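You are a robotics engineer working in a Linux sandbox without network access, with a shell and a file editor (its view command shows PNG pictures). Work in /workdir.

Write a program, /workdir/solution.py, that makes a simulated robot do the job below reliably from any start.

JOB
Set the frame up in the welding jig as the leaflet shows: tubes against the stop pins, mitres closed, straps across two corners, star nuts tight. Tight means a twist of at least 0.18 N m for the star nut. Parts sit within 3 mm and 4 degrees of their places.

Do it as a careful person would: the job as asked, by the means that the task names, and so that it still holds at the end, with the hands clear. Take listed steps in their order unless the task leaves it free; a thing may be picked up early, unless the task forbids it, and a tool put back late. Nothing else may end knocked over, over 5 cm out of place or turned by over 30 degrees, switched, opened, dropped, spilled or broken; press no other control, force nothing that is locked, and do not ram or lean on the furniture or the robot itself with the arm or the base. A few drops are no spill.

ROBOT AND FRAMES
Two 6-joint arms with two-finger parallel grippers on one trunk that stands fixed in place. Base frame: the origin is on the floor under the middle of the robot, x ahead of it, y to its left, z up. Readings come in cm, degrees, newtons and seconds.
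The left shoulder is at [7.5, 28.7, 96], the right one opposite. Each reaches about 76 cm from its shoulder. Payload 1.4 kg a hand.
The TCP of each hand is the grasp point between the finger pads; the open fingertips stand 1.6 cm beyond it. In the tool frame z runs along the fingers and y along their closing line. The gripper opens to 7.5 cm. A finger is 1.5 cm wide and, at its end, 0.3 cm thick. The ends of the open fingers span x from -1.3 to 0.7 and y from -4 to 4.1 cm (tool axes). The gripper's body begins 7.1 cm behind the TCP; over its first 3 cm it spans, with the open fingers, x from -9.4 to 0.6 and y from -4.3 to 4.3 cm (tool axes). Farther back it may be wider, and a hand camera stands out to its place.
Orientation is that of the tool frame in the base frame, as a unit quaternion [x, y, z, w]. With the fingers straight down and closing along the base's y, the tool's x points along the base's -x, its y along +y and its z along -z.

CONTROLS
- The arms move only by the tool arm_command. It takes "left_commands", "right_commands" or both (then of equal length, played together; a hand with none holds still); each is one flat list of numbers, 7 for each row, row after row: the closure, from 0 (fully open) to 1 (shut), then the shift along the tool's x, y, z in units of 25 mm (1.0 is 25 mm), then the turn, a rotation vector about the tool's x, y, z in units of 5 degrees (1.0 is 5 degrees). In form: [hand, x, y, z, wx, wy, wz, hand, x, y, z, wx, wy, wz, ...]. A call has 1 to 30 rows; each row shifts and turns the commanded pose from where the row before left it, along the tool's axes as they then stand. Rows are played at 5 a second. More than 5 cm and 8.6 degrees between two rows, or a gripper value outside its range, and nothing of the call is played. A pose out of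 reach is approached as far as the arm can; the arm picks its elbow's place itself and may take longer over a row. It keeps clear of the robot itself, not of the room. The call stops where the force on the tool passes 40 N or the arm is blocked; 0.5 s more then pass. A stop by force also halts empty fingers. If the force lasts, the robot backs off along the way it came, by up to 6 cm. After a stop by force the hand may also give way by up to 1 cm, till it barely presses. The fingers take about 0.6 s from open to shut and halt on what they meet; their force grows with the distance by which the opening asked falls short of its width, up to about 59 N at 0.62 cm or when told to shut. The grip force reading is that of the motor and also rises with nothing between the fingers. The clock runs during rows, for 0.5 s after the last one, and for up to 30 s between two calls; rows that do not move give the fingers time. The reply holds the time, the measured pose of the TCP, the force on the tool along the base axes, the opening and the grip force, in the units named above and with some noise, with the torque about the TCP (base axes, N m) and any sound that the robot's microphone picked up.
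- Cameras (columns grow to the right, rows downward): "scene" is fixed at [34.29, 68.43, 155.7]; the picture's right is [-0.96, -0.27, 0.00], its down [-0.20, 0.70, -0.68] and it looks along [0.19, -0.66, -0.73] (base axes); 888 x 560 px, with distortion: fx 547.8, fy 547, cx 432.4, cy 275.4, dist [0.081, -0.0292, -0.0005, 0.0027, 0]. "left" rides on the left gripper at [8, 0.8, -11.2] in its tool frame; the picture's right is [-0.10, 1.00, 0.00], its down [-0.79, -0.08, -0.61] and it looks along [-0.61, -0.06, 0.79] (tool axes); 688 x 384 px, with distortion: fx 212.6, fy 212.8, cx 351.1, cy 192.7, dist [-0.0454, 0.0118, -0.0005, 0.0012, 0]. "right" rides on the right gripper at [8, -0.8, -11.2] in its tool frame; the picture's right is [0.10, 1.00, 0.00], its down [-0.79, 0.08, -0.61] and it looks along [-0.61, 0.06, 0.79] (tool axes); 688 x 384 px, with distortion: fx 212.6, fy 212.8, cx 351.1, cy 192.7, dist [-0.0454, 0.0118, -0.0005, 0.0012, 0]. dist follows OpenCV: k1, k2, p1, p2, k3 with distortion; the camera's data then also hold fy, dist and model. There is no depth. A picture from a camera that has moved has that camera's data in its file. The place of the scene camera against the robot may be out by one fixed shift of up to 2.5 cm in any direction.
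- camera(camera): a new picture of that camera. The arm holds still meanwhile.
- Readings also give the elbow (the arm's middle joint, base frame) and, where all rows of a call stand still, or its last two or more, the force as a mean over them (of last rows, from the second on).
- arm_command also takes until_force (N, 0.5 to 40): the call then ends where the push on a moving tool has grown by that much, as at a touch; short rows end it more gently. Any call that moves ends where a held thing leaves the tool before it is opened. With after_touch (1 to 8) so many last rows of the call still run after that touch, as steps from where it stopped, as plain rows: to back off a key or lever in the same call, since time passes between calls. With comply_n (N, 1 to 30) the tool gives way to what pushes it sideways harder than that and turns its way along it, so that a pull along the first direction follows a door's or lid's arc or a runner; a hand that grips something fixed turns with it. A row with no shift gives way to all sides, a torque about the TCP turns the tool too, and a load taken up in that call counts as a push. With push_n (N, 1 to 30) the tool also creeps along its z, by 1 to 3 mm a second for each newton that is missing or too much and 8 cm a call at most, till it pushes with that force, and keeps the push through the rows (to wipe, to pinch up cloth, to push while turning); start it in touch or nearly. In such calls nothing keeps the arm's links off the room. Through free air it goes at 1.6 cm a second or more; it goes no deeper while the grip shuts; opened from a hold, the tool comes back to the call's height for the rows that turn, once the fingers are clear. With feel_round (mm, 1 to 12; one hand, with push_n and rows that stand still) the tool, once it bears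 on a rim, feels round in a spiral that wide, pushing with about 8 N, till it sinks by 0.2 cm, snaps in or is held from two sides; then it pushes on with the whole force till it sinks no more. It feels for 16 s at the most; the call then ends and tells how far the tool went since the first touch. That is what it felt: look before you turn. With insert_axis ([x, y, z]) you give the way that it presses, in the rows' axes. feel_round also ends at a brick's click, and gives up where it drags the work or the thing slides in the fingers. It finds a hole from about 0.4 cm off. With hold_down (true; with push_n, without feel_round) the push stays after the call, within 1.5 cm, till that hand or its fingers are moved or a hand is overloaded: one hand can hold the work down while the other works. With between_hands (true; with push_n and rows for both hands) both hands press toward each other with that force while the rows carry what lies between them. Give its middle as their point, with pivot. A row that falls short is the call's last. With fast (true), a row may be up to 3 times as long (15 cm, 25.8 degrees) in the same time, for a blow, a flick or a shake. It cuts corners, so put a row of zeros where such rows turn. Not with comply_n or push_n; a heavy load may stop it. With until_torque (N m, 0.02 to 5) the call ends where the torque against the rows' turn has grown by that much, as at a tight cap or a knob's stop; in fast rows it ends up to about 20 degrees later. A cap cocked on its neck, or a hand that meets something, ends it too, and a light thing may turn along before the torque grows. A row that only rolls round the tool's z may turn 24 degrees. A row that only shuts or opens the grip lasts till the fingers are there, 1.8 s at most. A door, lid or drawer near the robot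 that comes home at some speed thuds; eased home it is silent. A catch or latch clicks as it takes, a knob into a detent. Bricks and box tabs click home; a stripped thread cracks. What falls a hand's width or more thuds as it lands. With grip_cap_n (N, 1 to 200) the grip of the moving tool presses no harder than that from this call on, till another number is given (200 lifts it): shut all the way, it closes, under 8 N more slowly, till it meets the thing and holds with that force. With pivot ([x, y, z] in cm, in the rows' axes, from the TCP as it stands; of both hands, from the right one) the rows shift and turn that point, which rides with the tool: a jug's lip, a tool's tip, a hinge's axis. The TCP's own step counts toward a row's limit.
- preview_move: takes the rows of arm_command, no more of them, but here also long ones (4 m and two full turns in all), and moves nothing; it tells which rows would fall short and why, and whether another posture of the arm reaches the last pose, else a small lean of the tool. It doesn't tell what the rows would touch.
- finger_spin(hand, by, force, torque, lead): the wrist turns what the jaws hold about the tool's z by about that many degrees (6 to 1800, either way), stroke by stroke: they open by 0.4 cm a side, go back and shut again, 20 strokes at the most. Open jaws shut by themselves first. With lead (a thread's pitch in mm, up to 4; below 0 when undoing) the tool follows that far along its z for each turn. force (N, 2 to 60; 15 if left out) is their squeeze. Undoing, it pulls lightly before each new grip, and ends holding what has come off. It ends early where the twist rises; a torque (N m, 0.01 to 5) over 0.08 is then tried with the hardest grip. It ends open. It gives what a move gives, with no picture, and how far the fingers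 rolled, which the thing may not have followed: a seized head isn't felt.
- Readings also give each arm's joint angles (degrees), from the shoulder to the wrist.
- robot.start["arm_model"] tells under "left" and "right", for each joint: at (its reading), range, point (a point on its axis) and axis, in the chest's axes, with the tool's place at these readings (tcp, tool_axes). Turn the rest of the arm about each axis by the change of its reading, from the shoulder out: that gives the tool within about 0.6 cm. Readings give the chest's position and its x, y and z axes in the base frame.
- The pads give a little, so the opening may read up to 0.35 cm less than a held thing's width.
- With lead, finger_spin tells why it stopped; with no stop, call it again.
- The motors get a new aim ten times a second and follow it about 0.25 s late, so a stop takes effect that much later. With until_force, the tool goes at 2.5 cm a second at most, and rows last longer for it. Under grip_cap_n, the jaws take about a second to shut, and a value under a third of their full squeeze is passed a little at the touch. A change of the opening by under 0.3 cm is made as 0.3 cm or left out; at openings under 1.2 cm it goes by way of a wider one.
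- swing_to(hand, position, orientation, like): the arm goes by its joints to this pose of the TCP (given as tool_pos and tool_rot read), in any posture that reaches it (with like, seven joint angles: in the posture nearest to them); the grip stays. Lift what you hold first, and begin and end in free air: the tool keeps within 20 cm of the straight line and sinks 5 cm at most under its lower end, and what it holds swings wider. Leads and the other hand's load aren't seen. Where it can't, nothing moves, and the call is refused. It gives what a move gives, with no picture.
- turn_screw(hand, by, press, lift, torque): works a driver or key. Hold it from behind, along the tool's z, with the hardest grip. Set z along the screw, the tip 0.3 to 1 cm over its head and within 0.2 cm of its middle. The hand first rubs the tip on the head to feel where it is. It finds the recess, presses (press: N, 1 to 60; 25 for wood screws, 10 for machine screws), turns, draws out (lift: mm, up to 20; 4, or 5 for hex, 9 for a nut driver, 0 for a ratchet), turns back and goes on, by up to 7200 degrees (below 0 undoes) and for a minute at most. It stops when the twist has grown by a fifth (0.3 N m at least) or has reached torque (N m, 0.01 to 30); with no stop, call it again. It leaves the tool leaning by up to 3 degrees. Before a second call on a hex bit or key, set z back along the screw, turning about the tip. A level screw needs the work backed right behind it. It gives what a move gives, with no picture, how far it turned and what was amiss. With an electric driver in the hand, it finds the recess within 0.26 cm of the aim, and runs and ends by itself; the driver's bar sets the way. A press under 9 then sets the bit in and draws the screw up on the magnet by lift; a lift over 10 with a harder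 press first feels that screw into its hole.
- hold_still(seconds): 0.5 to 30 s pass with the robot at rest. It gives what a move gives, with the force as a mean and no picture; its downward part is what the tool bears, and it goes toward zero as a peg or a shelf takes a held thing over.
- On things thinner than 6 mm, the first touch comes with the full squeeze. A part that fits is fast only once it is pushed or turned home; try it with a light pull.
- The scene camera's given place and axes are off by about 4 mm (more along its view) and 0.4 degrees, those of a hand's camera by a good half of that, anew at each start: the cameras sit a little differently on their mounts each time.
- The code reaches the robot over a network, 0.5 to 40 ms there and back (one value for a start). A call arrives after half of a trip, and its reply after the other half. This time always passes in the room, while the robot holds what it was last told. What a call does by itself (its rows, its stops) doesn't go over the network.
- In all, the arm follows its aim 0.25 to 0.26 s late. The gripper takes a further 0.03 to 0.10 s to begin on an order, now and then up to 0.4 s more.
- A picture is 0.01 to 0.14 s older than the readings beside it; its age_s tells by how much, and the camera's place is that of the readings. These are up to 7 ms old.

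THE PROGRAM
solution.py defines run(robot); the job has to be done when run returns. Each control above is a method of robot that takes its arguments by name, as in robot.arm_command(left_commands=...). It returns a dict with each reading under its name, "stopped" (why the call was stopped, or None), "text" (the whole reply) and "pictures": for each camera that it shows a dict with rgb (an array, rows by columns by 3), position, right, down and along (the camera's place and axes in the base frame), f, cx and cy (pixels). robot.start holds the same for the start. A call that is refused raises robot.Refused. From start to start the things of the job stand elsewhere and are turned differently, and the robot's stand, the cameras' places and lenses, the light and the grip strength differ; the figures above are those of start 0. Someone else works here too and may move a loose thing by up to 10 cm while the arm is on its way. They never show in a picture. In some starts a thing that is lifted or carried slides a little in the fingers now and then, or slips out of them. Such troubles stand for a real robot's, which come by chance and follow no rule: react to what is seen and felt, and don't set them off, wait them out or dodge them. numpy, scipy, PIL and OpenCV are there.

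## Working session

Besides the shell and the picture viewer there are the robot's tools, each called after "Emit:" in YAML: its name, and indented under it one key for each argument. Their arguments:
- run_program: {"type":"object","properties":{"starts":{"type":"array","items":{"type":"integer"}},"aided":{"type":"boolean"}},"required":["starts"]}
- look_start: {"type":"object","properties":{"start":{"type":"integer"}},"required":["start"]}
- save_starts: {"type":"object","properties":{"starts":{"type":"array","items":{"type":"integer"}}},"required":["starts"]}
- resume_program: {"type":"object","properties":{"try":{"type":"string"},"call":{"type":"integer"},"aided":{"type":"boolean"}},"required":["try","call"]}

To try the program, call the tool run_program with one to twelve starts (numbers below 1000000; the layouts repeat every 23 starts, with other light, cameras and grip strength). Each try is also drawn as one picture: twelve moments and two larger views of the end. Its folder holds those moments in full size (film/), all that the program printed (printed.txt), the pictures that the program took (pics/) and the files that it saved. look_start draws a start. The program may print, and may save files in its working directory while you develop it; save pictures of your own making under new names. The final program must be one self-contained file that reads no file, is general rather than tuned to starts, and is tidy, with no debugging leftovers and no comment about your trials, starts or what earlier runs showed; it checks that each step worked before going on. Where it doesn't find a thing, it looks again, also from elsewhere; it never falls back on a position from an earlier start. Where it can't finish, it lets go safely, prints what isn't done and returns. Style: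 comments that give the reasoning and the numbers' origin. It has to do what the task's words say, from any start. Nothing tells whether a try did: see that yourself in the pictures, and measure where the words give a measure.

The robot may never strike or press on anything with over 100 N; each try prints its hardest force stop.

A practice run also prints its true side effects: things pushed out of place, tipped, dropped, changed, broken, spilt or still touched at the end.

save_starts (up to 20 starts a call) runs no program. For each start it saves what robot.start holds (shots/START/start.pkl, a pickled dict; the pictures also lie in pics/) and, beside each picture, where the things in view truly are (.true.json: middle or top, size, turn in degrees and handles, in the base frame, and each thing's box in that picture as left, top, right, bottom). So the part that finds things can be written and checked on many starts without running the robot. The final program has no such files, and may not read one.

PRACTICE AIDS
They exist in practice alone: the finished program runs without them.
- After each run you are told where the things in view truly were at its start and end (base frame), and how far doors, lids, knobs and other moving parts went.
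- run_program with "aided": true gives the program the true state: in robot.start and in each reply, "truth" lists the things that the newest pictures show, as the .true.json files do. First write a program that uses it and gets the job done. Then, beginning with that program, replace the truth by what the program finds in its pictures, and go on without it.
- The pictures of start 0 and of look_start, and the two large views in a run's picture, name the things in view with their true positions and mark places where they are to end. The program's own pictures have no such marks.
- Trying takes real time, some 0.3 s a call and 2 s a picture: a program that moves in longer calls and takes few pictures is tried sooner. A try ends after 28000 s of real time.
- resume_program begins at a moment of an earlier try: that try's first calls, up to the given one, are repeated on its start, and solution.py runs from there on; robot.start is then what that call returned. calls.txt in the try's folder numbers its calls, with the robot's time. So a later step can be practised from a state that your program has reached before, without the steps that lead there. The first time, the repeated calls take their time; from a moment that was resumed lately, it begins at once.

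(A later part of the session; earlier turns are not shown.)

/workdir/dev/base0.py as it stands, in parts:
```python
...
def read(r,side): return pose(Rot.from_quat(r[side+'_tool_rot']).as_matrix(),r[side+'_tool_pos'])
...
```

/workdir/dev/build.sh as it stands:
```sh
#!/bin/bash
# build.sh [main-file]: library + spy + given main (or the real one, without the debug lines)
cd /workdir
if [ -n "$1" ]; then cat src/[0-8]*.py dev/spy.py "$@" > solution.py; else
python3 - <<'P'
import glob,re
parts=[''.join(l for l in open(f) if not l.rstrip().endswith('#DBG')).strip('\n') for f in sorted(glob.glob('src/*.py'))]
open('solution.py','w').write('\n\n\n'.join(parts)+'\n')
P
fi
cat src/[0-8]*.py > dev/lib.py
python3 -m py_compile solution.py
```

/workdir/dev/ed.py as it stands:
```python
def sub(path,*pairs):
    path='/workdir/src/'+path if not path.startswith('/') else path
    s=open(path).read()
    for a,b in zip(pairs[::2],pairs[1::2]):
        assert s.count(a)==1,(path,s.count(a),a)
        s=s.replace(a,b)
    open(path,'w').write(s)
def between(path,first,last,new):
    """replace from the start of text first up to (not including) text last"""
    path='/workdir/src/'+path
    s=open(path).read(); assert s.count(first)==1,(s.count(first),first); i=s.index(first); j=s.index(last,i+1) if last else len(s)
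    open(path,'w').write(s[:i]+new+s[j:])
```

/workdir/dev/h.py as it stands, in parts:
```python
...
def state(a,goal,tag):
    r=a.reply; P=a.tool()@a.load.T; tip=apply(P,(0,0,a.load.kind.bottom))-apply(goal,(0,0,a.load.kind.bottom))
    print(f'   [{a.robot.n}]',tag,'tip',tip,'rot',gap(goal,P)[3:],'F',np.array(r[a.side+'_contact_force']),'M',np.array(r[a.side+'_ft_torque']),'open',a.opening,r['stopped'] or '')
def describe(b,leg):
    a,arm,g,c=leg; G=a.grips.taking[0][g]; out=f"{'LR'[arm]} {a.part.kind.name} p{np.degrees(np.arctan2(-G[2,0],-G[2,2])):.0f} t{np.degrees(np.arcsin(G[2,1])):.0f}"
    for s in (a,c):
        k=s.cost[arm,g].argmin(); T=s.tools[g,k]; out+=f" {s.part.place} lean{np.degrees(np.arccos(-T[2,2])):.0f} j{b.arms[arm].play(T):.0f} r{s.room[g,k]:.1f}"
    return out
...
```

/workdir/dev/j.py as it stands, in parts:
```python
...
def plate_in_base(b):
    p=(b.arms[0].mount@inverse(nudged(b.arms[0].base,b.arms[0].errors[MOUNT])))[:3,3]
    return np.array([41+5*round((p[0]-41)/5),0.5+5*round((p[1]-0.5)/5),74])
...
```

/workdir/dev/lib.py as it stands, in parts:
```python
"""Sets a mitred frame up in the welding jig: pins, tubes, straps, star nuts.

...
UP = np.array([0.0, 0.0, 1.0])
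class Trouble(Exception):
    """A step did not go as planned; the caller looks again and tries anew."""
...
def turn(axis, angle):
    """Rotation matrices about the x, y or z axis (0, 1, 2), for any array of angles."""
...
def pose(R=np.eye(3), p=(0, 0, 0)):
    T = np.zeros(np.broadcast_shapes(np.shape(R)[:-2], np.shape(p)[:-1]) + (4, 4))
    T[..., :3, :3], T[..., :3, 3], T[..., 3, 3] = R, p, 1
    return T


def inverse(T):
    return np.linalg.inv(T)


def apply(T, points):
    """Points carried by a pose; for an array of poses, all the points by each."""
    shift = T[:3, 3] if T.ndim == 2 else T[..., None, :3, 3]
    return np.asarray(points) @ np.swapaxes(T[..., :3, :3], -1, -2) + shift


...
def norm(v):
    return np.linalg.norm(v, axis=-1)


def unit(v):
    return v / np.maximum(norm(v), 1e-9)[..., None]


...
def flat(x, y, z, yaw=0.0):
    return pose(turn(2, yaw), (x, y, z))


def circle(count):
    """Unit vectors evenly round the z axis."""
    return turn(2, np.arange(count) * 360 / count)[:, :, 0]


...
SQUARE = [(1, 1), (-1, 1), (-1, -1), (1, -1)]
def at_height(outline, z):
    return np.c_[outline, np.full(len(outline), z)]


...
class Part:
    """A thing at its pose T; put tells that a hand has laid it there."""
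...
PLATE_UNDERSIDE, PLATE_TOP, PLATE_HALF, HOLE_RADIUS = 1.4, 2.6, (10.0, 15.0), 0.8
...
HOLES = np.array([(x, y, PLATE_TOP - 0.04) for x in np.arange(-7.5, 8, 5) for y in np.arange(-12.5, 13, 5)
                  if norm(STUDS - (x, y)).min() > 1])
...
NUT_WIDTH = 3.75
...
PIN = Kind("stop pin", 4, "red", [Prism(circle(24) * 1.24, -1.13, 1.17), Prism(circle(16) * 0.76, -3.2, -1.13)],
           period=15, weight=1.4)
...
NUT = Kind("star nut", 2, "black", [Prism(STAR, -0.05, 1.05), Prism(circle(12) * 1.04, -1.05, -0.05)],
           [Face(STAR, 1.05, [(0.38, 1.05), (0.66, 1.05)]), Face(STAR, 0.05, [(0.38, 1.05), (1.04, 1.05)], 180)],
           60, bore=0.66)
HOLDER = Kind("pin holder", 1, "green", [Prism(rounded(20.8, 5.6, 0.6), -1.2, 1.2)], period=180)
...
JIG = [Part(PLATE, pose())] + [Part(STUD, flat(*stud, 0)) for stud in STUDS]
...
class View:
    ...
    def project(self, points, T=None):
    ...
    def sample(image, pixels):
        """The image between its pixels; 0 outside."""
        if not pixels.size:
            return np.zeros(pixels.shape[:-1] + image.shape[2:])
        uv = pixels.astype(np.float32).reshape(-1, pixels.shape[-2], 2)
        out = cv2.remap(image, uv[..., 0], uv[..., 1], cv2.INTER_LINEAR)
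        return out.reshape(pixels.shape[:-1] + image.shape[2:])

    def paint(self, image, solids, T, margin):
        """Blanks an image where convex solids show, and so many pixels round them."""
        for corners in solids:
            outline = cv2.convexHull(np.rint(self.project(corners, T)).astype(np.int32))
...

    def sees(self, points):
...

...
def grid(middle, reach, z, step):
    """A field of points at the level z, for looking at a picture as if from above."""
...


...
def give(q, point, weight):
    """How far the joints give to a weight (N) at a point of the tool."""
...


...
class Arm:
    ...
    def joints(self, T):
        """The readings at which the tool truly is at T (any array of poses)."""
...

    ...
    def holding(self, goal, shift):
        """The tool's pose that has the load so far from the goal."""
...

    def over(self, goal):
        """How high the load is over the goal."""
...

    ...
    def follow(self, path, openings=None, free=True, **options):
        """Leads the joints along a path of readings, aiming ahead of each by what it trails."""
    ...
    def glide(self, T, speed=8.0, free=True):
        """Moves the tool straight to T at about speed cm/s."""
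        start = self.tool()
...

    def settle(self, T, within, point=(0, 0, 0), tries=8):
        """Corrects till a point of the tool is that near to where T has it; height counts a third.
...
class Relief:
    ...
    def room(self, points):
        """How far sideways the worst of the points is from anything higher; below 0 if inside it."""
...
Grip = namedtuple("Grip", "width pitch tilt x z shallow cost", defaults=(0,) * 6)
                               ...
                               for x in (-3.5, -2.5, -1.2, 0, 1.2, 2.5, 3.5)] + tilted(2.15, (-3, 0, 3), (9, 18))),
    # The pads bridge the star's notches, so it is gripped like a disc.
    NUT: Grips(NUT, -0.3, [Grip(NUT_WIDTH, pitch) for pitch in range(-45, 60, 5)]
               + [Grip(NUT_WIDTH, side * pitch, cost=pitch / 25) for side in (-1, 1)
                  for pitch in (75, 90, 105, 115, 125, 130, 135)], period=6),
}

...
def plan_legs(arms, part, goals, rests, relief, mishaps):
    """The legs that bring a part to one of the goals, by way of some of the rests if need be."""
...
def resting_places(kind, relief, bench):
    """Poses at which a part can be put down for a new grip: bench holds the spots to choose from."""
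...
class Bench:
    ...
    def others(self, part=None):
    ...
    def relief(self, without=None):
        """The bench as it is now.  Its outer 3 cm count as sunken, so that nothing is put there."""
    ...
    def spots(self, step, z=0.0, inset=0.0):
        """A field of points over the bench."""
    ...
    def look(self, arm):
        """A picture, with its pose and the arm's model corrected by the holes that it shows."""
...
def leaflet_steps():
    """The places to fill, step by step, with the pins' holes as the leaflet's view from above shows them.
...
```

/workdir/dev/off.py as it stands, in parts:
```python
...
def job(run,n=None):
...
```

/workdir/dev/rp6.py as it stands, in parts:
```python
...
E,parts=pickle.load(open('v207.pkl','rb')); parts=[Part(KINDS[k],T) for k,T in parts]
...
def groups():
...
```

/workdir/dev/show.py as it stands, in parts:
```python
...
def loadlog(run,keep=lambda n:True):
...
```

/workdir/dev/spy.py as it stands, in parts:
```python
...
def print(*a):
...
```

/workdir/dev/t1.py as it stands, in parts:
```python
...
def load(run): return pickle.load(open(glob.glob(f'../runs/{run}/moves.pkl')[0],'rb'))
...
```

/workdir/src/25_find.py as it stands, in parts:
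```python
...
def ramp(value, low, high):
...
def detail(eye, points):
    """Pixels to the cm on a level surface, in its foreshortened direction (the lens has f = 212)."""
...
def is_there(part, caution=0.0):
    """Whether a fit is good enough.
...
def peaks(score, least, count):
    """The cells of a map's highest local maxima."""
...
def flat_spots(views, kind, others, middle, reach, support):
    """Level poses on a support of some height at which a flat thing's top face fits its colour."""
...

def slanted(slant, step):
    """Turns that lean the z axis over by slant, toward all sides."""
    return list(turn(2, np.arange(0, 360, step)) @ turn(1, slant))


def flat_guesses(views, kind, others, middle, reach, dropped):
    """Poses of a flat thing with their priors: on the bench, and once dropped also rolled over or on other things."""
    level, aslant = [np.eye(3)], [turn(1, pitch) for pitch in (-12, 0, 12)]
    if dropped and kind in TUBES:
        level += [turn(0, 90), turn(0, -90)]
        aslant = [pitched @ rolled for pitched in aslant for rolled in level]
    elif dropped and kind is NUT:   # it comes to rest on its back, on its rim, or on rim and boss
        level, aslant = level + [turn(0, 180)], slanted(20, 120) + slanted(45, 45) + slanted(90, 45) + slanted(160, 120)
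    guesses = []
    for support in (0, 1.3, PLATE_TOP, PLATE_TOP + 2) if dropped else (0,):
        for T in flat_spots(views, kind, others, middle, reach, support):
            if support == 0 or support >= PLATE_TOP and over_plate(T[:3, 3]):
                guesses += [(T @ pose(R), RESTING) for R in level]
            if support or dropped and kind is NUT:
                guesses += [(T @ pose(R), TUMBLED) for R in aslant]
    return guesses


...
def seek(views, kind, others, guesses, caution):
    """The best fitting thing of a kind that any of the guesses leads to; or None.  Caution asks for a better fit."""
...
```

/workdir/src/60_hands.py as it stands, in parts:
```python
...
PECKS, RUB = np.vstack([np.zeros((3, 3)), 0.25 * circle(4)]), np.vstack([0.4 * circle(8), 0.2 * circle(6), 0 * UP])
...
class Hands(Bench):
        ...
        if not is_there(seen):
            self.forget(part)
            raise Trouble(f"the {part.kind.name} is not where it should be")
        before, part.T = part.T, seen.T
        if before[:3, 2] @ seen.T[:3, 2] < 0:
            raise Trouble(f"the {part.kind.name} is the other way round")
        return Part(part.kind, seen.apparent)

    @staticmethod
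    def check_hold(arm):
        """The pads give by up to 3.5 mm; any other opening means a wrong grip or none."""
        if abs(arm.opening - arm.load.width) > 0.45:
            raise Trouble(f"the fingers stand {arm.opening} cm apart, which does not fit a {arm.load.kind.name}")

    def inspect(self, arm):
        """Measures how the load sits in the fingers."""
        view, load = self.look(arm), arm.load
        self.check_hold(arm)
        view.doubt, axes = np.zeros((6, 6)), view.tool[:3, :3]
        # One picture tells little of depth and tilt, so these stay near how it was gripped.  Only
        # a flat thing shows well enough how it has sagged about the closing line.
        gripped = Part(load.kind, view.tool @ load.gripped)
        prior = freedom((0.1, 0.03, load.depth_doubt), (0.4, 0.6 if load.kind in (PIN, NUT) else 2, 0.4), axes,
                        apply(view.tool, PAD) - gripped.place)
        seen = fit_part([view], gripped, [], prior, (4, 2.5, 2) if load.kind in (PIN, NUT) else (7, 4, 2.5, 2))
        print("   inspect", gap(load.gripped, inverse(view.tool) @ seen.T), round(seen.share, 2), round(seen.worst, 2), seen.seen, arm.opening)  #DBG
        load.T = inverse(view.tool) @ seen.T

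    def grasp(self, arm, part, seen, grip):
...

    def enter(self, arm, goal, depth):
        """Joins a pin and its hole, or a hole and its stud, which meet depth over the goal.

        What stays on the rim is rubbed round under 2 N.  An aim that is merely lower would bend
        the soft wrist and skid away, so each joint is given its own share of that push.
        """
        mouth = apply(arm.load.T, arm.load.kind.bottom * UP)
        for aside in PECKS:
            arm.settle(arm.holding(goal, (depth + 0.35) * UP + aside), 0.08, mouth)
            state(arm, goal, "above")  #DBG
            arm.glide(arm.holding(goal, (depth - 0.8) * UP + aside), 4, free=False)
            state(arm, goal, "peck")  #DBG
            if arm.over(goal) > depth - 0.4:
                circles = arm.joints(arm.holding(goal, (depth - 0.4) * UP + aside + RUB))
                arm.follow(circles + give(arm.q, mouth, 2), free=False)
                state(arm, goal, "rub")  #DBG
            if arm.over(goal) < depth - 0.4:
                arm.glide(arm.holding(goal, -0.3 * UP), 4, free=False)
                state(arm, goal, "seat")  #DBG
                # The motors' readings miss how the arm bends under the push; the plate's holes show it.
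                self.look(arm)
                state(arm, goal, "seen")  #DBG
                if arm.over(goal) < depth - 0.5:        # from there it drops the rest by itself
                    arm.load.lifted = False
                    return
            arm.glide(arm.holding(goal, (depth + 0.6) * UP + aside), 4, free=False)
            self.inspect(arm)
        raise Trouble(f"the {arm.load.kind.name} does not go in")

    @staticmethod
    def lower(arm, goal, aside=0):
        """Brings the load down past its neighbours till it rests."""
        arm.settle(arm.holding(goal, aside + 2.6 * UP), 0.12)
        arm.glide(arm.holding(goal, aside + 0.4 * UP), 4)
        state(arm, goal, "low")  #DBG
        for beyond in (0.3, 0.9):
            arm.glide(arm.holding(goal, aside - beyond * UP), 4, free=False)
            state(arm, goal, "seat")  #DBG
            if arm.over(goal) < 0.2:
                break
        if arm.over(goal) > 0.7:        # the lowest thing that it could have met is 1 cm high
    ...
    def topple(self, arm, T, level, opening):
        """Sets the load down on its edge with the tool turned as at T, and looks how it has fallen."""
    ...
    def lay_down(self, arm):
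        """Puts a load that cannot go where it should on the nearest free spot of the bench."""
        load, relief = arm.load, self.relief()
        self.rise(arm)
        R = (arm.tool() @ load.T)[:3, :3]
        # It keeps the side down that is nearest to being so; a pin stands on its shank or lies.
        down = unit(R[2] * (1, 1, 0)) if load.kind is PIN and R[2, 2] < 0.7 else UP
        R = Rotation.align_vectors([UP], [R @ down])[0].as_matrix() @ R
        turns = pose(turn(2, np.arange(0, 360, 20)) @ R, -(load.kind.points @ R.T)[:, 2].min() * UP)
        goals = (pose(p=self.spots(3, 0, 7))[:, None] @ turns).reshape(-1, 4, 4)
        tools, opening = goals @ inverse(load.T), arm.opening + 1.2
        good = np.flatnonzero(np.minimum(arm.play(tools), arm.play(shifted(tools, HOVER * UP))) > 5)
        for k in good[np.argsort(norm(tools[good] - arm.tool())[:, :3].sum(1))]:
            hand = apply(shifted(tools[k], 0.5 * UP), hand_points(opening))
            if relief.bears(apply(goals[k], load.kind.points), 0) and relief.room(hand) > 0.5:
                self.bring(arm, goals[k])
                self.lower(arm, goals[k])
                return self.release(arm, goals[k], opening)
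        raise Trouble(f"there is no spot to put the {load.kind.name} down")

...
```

```bash
cd /workdir && python3 - <<'P'
import sys,glob
sys.path.insert(0,'dev')
from ed import sub,between
between('60_hands.py','    def enter(self, arm, goal, depth):','    @staticmethod\n    def lower(','''    def enter(self, arm, goal, depth):
        """Joins a pin and its hole, or a hole and its stud, which meet depth over the goal.

        What stays on the rim, or 5 mm lower on the chamfer, is rubbed round under 2 N.  An aim that is
        merely lower would bend the soft wrist and skid away, so each joint is given its own share of that push.
        """
        def past_rim():
            return arm.over(goal) < depth - 0.4

        mouth, home = apply(arm.load.T, arm.load.kind.bottom * UP), -0.3 * UP
        for tries, aside in enumerate(PECKS):
            # A nut goes on so little that the hand would sink as far with one that has rolled over.
            if arm.load.kind is NUT and not is_there(arm.load):
                raise Trouble("the nut sits askew in the fingers")
            arm.settle(arm.holding(goal, (depth + 0.35) * UP + aside), 0.08, mouth)
            state(arm, goal, "above")  #DBG
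            arm.glide(arm.holding(goal, (depth - 0.8) * UP + aside), 4, free=False)
            state(arm, goal, "peck")  #DBG
            if past_rim():
                arm.glide(arm.holding(goal, home), 4, free=False)
                state(arm, goal, "seat")  #DBG
            if arm.over(goal) > depth - 0.8:
                circles = arm.joints(arm.holding(goal, (depth - 0.4) * UP + aside + RUB))
                arm.follow(circles + give(arm.q, mouth, 2), free=False)
                state(arm, goal, "rub")  #DBG
                if past_rim():
                    arm.glide(arm.holding(goal, home), 4, free=False)
                    state(arm, goal, "seat")  #DBG
            if past_rim():
                # The motors' readings miss how the arm bends under the push; the plate's holes show it.
                self.look(arm)
                state(arm, goal, "seen")  #DBG
                # Past the chamfer it drops the rest by itself.  If it always stops just short
                # of that, it rather sits deeper in the fingers than measured.
                if arm.over(goal) < depth - 0.7 + 0.02 * tries:
                    arm.load.lifted = False
                    return
            arm.glide(arm.holding(goal, (depth + 0.6) * UP + aside), 4, free=False)
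            self.inspect(arm)
        raise Trouble(f"the {arm.load.kind.name} does not go in")

''')
sub('60_hands.py',"        load.T = inverse(view.tool) @ seen.T\n","        load.T, load.fit = inverse(view.tool) @ seen.T, seen.share\n",
"""        # It keeps the side down that is nearest to being so; a pin stands on its shank or lies.
        down = unit(R[2] * (1, 1, 0)) if load.kind is PIN and R[2, 2] < 0.7 else UP
        R = Rotation.align_vectors([UP], [R @ down])[0].as_matrix() @ R
""","""        # What is nearly upright is set upright.  Else a pin is laid flat, and anything else left to topple.
        top = UP if R[2, 2] > 0.7 else unit(R[2] * (1, 1, 0)) if load.kind is PIN else R[2]
        R = Rotation.align_vectors([UP], [R @ top])[0].as_matrix() @ R
""")
f=[f for f in glob.glob('/workdir/src/*.py') if 'period=6)' in open(f).read()][0]
sub(f,"""    # The pads bridge the star's notches, so it is gripped like a disc.
""","""    # The pads bridge the star's notches, so it is gripped like a disc.  One that lies on its back
    # where no leaning hand has room is, as a last resort, fetched into the open as it is.
""","""                  for pitch in (75, 90, 105, 115, 125, 130, 135)], period=6),""",
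"""                  for pitch in (75, 90, 105, 115, 125, 130, 135)]
               + [Grip(NUT_WIDTH, pitch, cost=11) for pitch in (-170, -150, 160, 180)], period=6),""")
sub('25_find.py','''def slanted(slant, step):''','''def stray_spots(views, others):
    """The two places where the plate shows most edges that belong neither to its holes nor to known things.

    A black thing is no darker than the plate in all lights, but the plate is smooth and shadows are soft.
    """
    points, total, weights = grid((0, 0), PLATE_HALF, PLATE_TOP + 1, 0.25), 0.0, 20.0
    for view in views:
        beside = np.ones_like(view.free)
        view.paint(beside, [at_height(np.multiply(SQUARE, np.subtract(PLATE_HALF, 1)), PLATE_TOP)], view.T, 1)
        bare = view.free * (1 - beside)
        view.paint(bare, HOLES[:, None] + HOLE_RADIUS * circle(8), view.T, 2)
        for other in others[1:]:
            view.paint(bare, [prism.corners for prism in other.kind.prisms], inverse(other.T) @ view.T, 3)
        # The camera's grain bends the log of the brightness by about 0.01 from pixel to pixel.
        edges = ramp(abs(cv2.Laplacian(cv2.GaussianBlur(view.tints["light"], (0, 0), 0.8), -1)), 0.02, 0.04)
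        uv = view.project(points)
        weight = view.sample(bare, uv) * np.minimum(detail(view.T[:3, 3], points), 8) ** 2
        total, weights = total + weight * view.sample(edges, uv), weights + weight
    return [points[cell][:2] for cell in peaks(cv2.GaussianBlur(total / weights, (0, 0), 4), 0.2, 2)]


def slanted(slant, step):''',
'''        for T in flat_spots(views, kind, others, middle, reach, support):
''','''        spots = flat_spots(views, kind, others, middle, reach, support)
        if kind is NUT and support == PLATE_TOP:
            spots += [flat(*spot, support - kind.bottom, yaw) for spot in stray_spots(views, others) for yaw in (0, 30)]
        for T in spots:
''')
P
dev/build.sh; cd dev; cat > rp9.py <<'P'
from rp6 import *
import time,lib
for g,(vs,true,parts) in enumerate(groups()):
    if g%int(sys.argv[1])!=int(sys.argv[2]): continue
    s=[]; t=time.process_time()
    for cnt,caution in ((3,.15),(6,.1),(12,.05),(26,0)):
        good=sum(v.sees(true[None])[0] and detail(v.T[:3,3],true)>5 for v in vs[:cnt]); others=JIG+parts
        G=flat_guesses(vs[:cnt],NUT,others,(0,0),(18,22),True)
        p=seek(vs[:cnt],NUT,others,G,caution)
        s.append(f'{cnt}/{good}: '+(f'{norm(p.place-true):.1f} z{p.T[2,2]:.2f} f{p.fit:.2f}' if p else '-'))
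        if p: break
    print(vs[0].n,' | '.join(s),f'{time.process_time()-t:.0f}s',flush=True)
P
sed -i '1i import sys' rp9.py; (OMP_NUM_THREADS=1 python3 rp9.py 2 0 > /tmp/o1 & OMP_NUM_THREADS=1 python3 rp9.py 2 1 > /tmp/o2; wait); cat /tmp/o1 /tmp/o2
```

```text
425 3/2: 0.1 z0.69 f0.59 7s
557 3/0: 0.6 z0.51 f0.68 10s
681 3/0: - | 6/0: 0.3 z0.71 f0.59 17s
846 3/3: 0.0 z-1.00 f0.61 7s
976 3/0: - | 6/0: - | 12/0: - | 26/2: 0.0 z-1.00 f0.58 41s
1101 3/0: 0.0 z-1.00 f0.68 10s
1228 3/2: 0.1 z-1.00 f0.70 7s
1363 3/0: - | 6/0: - | 12/0: - | 26/2: 0.1 z-1.00 f0.61 39s
431 3/2: 0.1 z-0.01 f0.66 7s
555 3/1: - | 6/4: 0.2 z0.02 f0.67 23s
490 3/2: 0.1 z0.70 f0.64 9s
613 3/1: 0.1 z0.68 f0.72 6s
740 3/2: 0.1 z0.70 f0.61 7s
910 3/2: 0.1 z-1.00 f0.54 6s
1031 3/3: 0.0 z-1.00 f0.57 8s
1156 3/3: 0.1 z-1.00 f0.55 9s
1291 3/1: 0.0 z-1.00 f0.65 6s
1417 3/3: 0.0 z-1.00 f0.62 8s
491 3/3: 0.1 z-0.01 f0.57 8s
```

```bash
cd /workdir/dev && cat > rp10.py <<'P'
import sys
from off import *
import lib,time
lib.print=lambda *a:None
rng=np.random.default_rng(int(sys.argv[1]))
for run in sys.argv[2:]:
    b=job(run); o=plate_in_base(b); j=leaflet_steps()
    b.parts=[p for p in b.parts if p.kind is HOLDER]+[Part(p.kind,p.T) for s in j[:-1] for p in s]+[Part(NUT,j[-1][1].T)]
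    for where in ('in','in','in','in','in','strip','bench','bench'):
        for _ in range(500):
            slant=rng.choice((180,180,46,90,0)) if where!='bench' else 180
            R=turn(2,rng.uniform(0,360))@turn(1,slant)@turn(2,rng.uniform(0,60))
            p={'in':rng.uniform((-3,-7),(3,7)),'strip':rng.uniform((-8.3,-13.5),(8.3,13.5)),'bench':rng.uniform((-12,-35),(15,35))}[where]
            if where=='strip' and (abs(p)<(7,12)).all() or where=='bench' and (abs(p)<(13,18)).all(): continue
            T=pose(R,(*p,(0 if where=='bench' else PLATE_TOP)-(NUT.points@R.T)[:,2].min())); n=Part(NUT,T)
            if b.relief().room(apply(T,NUT.points)+0.05*UP)>=0: break
        b.parts.append(n); rel=b.relief(n); t=time.process_time()
        c,legs=plan_legs(b.arms,n,[j[-1][0].T],lambda:resting_places(NUT,rel,b.spots(6,0,5.5)),rel,[])
        print(run[-3:],o[:2],where,slant,p.round(1),round(float(c),1),len(legs),describe(b,legs[0]) if legs else 'NONE',f'{time.process_time()-t:.0f}s',flush=True); b.parts.pop()
P
(OMP_NUM_THREADS=1 python3 rp10.py 1 054_start166 054_start168 054_start170 > /tmp/o1 & OMP_NUM_THREADS=1 python3 rp10.py 2 054_start167 054_start172 054_start173 > /tmp/o2; wait); cat /tmp/o1 /tmp/o2 | sed 's/star nut//' | cut -c1-150
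python3 - <<'P'
import sys; sys.path.insert(0,'/workdir/dev')
from rp6 import *
for v in [view(E[0])]+loadlog('050_start128',lambda x:425<x<440)[:2]+loadlog('054_start166',lambda x:x<12)[:2]:
    lap=abs(cv2.Laplacian(cv2.GaussianBlur(v.tints["light"], (0, 0), 0.8), -1)); pts=grid((0,0),(0.8,5),PLATE_TOP,.2).reshape(-1,3); pts=pts[v.sees(pts)]
    print(np.percentile(v.sample(lap,v.project(pts)),[30,50]).round(4).tolist() if len(pts) else '')
P
```

```text
166 [46.  10.5] in 46 [ 0.2 -2.4] 2.5 1 L  p45 t0 [ 0.23 -2.38  4.05] lean19 j13 r0.6 [-2.5   7.5   7.38] lean45 j43 r1.4 1s
166 [46.  10.5] in 180 [ 1.5 -3.1] 8.8 2 L  p-130 t0 [ 1.5  -3.07  3.65] lean50 j54 r0.4 [-8.9  19.5   1.05] lean35 j13 r1.4 1s
166 [46.  10.5] in 180 [ 0.2 -0.6] 8.3 2 L  p-125 t0 [ 0.17 -0.57  3.65] lean55 j48 r1.0 [-8.9  19.5   1.05] lean35 j13 r1.4 1s
166 [46.  10.5] in 90 [0.1 0.2] 1.9 1 L  p-45 t0 [0.06 0.15 4.46] lean45 j35 r1.4 [-2.5   7.5   7.38] lean45 j15 r1.4 0s
166 [46.  10.5] in 90 [-1.9 -5.9] 1000001.9 0 NONE 1s
166 [46.  10.5] strip 90 [  6.7 -13. ] 2.2 1 L  p-45 t0 [  6.72 -13.05   4.42] lean46 j8 r0.4 [-2.5   7.5   7.38] lean45 j15 r1.4 1s
166 [46.  10.5] bench 180 [-1.5 20.4] 8.4 2 L  p-130 t0 [-1.53 20.42  1.05] lean50 j36 r1.0 [-8.9  19.5   1.05] lean35 j13 r1.4 1s
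166 [46.  10.5] bench 180 [ -5.2 -29.7] 8.4 2 L  p-130 t0 [ -5.22 -29.74   1.05] lean50 j10 r2.2 [-8.9  19.5   1.05] lean35 j13 r1.4 1s
168 [51.  20.5] in 0 [0.2 1.6] 1.3 1 L  p0 t0 [0.18 1.56 3.65] lean0 j14 r1.0 [-2.5   7.5   7.38] lean0 j11 r1.4 0s
168 [51.  20.5] in 0 [-2.1  0.1] 1.3 1 L  p0 t0 [-2.07  0.14  3.65] lean0 j10 r1.0 [-2.5   7.5   7.38] lean0 j11 r1.4 0s
168 [51.  20.5] in 180 [ 0.2 -0.7] 8.3 2 L  p-125 t0 [ 0.22 -0.69  3.65] lean55 j53 r1.0 [ -8.7  -22.5    1.05] lean35 j16 r2.2 1s
168 [51.  20.5] in 90 [1.4 2.1] 3.4 1 L  p-45 t0 [1.45 2.11 4.48] lean45 j26 r0.0 [-2.5   7.5   7.38] lean45 j15 r1.4 1s
168 [51.  20.5] in 180 [0.8 1.6] 8.5 2 L  p-135 t0 [0.79 1.63 3.65] lean45 j52 r1.0 [ -8.7  -22.5    1.05] lean35 j16 r2.2 1s
168 [51.  20.5] strip 180 [ 8.1 -3. ] 15.5 2 L  p-150 t0 [ 8.08 -2.96  3.65] lean30 j15 r0.0 [ -8.7  -22.5    1.05] lean35 j16 r2.2 1s
168 [51.  20.5] bench 180 [ -5.6 -32.5] 8.4 2 L  p-130 t0 [ -5.61 -32.55   1.05] lean50 j14 r2.2 [ -8.7  -22.5    1.05] lean35 j16 r2.2 1s
168 [51.  20.5] bench 180 [  1.6 -32.4] 8.4 2 L  p-130 t0 [  1.56 -32.37   1.05] lean50 j10 r1.4 [ -8.7  -22.5    1.05] lean35 j16 r2.2 1s
170 [46.  20.5] in 0 [ 2.1 -0.9] 1.7 1 L  p0 t0 [ 2.14 -0.94  3.65] lean0 j14 r0.4 [-2.5   7.5   7.38] lean0 j29 r1.4 0s
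170 [46.  20.5] in 46 [ 2.  -3.9] 1000001.5 0 NONE 1s
170 [46.  20.5] in 180 [-0.4  4.3] 13.9 2 L  p-170 t0 [-0.38  4.3   3.65] lean10 j37 r1.0 [ -9.1  -28.5    1.05] lean35 j16 r2.2 1s
170 [46.  20.5] in 46 [2.  6.1] 2.0 1 L  p-15 t0 [2.01 6.07 4.07] lean33 j54 r0.4 [-2.5   7.5   7.38] lean15 j15 r1.4 0s
170 [46.  20.5] in 90 [ 1.8 -3. ] 7.6 2 L  p-75 t0 [ 1.83 -3.01  4.49] lean36 j50 r0.0 [ -9.1  -28.5    1.05] lean35 j16 r2.2 1s
170 [46.  20.5] strip 46 [ 8.2 12.3] 3.4 1 L  p35 t0 [ 8.19 12.31  4.08] lean30 j6 r0.4 [-2.5   7.5   7.38] lean35 j44 r1.4 1s
170 [46.  20.5] bench 180 [-3.4 20.5] 8.4 2 L  p-130 t0 [-3.39 20.53  1.05] lean50 j30 r1.0 [ -9.1  -28.5    1.05] lean35 j16 r2.2 1s
170 [46.  20.5] bench 180 [-10.  26.] 8.4 2 L  p-130 t0 [-9.97 25.98  1.05] lean50 j31 r1.4 [ -9.1  -28.5    1.05] lean35 j16 r2.2 1s
167 [46.  20.5] in 180 [-2.1 -0.9] 9.2 2 L  p-135 t0 [-2.1  -0.94  3.65] lean45 j38 r0.2 [ -8.9  -28.5    1.05] lean35 j11 r2.2 1s
167 [46.  20.5] in 0 [-0.9  0.2] 1.3 1 L  p0 t0 [-0.92  0.15  3.65] lean0 j23 r1.0 [-2.5   7.5   7.38] lean0 j28 r1.4 0s
167 [46.  20.5] in 90 [-2.4 -5.5] 2.0 1 L  p-45 t0 [-2.36 -5.54  4.39] lean46 j38 r0.6 [-2.5   7.5   7.38] lean45 j18 r1.4 0s
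167 [46.  20.5] in 46 [0.6 5.1] 1.5 1 L  p-15 t0 [0.56 5.07 4.08] lean31 j57 r1.0 [-2.5   7.5   7.38] lean15 j15 r1.4 0s
167 [46.  20.5] in 90 [-1.   0.3] 1.9 1 L  p-45 t0 [-0.97  0.32  4.39] lean45 j40 r1.4 [-2.5   7.5   7.38] lean45 j18 r1.4 0s
167 [46.  20.5] strip 90 [  7.8 -12.3] 3.4 2 R  p-40 t0 [  7.76 -12.31   4.32] lean51 j11 r0.6 [ -8.9  -28.5    1.05] lean40 j35 r1.4 2s
167 [46.  20.5] bench 180 [ 13.5 -17.9] 8.4 2 R  p-130 t0 [ 13.49 -17.87   1.05] lean50 j26 r1.0 [ -8.9  -28.5    1.05] lean35 j37 r1.4 1s
167 [46.  20.5] bench 180 [ 13.7 -24.3] 8.5 2 R  p-135 t0 [ 13.7  -24.25   1.05] lean45 j27 r1.0 [ -8.9  -28.5    1.05] lean35 j37 r1.4 1s
172 [41.  25.5] in 180 [-1.9 -0.4] 8.9 2 L  p-135 t0 [-1.86 -0.37  3.65] lean45 j18 r0.4 [ -8.7  -40.5    1.05] lean35 j15 r1.0 1s
172 [41.  25.5] in 180 [ 1.4 -3.3] 8.8 2 L  p-130 t0 [ 1.4  -3.29  3.65] lean50 j24 r0.4 [ -8.7  -40.5    1.05] lean35 j15 r1.0 1s
172 [41.  25.5] in 46 [-2. -2.] 2.0 1 L  p-30 t0 [-1.99 -1.98  4.08] lean26 j27 r1.4 [-2.5   7.5   7.38] lean30 j16 r1.4 0s
172 [41.  25.5] in 46 [ 0.2 -1.1] 1.5 1 L  p0 t0 [ 0.16 -1.06  4.05] lean46 j23 r1.4 [-2.5   7.5   7.38] lean0 j44 r1.4 0s
172 [41.  25.5] in 180 [-2.  -3.4] 9.2 2 L  p-135 t0 [-2.05 -3.4   3.65] lean45 j20 r0.2 [ -8.7  -40.5    1.05] lean35 j15 r1.0 1s
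172 [41.  25.5] strip 180 [ -7.6 -13.1] 8.3 2 R  p-125 t0 [ -7.63 -13.09   3.65] lean55 j52 r1.0 [ -8.7  -40.5    1.05] lean35 j13 r2.2 1s
172 [41.  25.5] bench 180 [-11.8  18.7] 8.7 2 L  p-135 t0 [-11.84  18.74   1.05] lean45 j20 r0.6 [ -8.7  -40.5    1.05] lean35 j15 r1.0 1s
172 [41.  25.5] bench 180 [-9.4 21.8] 8.4 2 L  p-130 t0 [-9.41 21.81  1.05] lean50 j15 r2.2 [ -8.7  -40.5    1.05] lean35 j15 r1.0 1s
173 [46.  10.5] in 180 [1.2 6.6] 15.4 2 L  p-170 t0 [1.15 6.61 3.65] lean10 j30 r0.0 [-8.7  19.5   1.05] lean35 j13 r1.4 1s
173 [46.  10.5] in 0 [-2.1 -5. ] 2.3 1 L  p10 t0 [-2.07 -4.99  3.65] lean10 j24 r0.4 [-2.5   7.5   7.38] lean10 j39 r1.4 1s
173 [46.  10.5] in 0 [-0.4 -1.1] 1.3 1 L  p0 t0 [-0.42 -1.14  3.65] lean0 j16 r1.0 [-2.5   7.5   7.38] lean0 j27 r1.4 0s
173 [46.  10.5] in 180 [2.  2.7] 8.6 2 L  p-130 t0 [2.05 2.69 3.65] lean50 j52 r0.6 [-8.7  19.5   1.05] lean35 j13 r1.4 1s
173 [46.  10.5] in 180 [ 0.5 -2.6] 8.4 2 L  p-130 t0 [ 0.55 -2.61  3.65] lean50 j47 r1.0 [-8.7  19.5   1.05] lean35 j13 r1.4 1s
173 [46.  10.5] strip 0 [ 8.2 13.1] 1.3 1 L  p0 t0 [ 8.18 13.07  3.65] lean0 j11 r1.0 [-2.5   7.5   7.38] lean0 j27 r1.4 0s
173 [46.  10.5] bench 180 [-0.7 18.9] 8.4 2 L  p-130 t0 [-0.69 18.86  1.05] lean50 j30 r1.0 [-8.7  19.5   1.05] lean35 j13 r1.4 1s
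173 [46.  10.5] bench 180 [ -7.6 -21.4] 8.4 2 L  p-130 t0 [ -7.62 -21.35   1.05] lean50 j15 r2.2 [-8.7  19.5   1.05] lean35 j13 r1.4 1s
[0.0029, 0.0043]
[0.0052, 0.0084]
[0.0046, 0.0068]
[0.0035, 0.0052]
[0.0031, 0.0043]
```

```bash
cd /workdir && ls && cat dev/build.sh && cat dev/inj.py && wc -l src/*.py solution.py && md5sum solution.py
```

```text
__pycache__
dev
pics
runs
shots
solution.py
src
start0
#!/bin/bash
# build.sh [main-file]: library + spy + given main (or the real one, without the debug lines)
cd /workdir
if [ -n "$1" ]; then cat src/[0-8]*.py dev/spy.py "$@" > solution.py; else
python3 - <<'P'
import glob,re
parts=[''.join(l for l in open(f) if not l.rstrip().endswith('#DBG')).strip('\n') for f in sorted(glob.glob('src/*.py'))]
open('solution.py','w').write('\n\n\n'.join(parts)+'\n')
P
fi
cat src/[0-8]*.py > dev/lib.py
python3 -m py_compile solution.py
_rng=np.random.default_rng(int(time.time()*1e3)%2**31); _P={PIN:.25,LONG:.4,SHORT:.4,STRAP:.5,NUT:0}; _count={}
_send=Arm.send; _travel=Bench.travel
def _inj_travel(b,arm,q,opening=None):
    L=arm.load; arm.slip=bool(L and L.lifted and _count.get(L.kind,0)<(2 if L.kind is PIN else 1) and _rng.random()<_P[L.kind] and b.troubles<PATIENCE-4 and b.attempt)
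    try: _travel(b,arm,q,opening)
    finally: arm.slip=False
def _inj_send(a,aims,openings=None,**k):
    if getattr(a,'slip',False):
        a.slip=False; n=int(_rng.integers(2,max(min(len(aims)-5,14),3))); _count[a.load.kind]=_count.get(a.load.kind,0)+1
        _send(a,aims[:n+2],[0]*n+[a.load.width+1.5]*2); a.aim=None
        raise Stopped(f'INJ {a.load.kind.name} row {n}/{len(aims)} z{(a.tool()@a.load.T)[2,3]:.0f}')
    return _send(a,aims,openings,**k)
Arm.send=_inj_send; Bench.travel=_inj_travel; PATIENCE=14
   120 src/00_head.py
   149 src/10_parts.py
    54 src/15_hand.py
   224 src/20_view.py
   360 src/25_find.py
   304 src/30_arm.py
   215 src/40_plan.py
   248 src/50_bench.py
   301 src/60_hands.py
   301 src/70_job.py
    10 src/90_run.py
  2268 solution.py
  4554 total
153b045cb37ca96b10b147938ca0726a  solution.py
```

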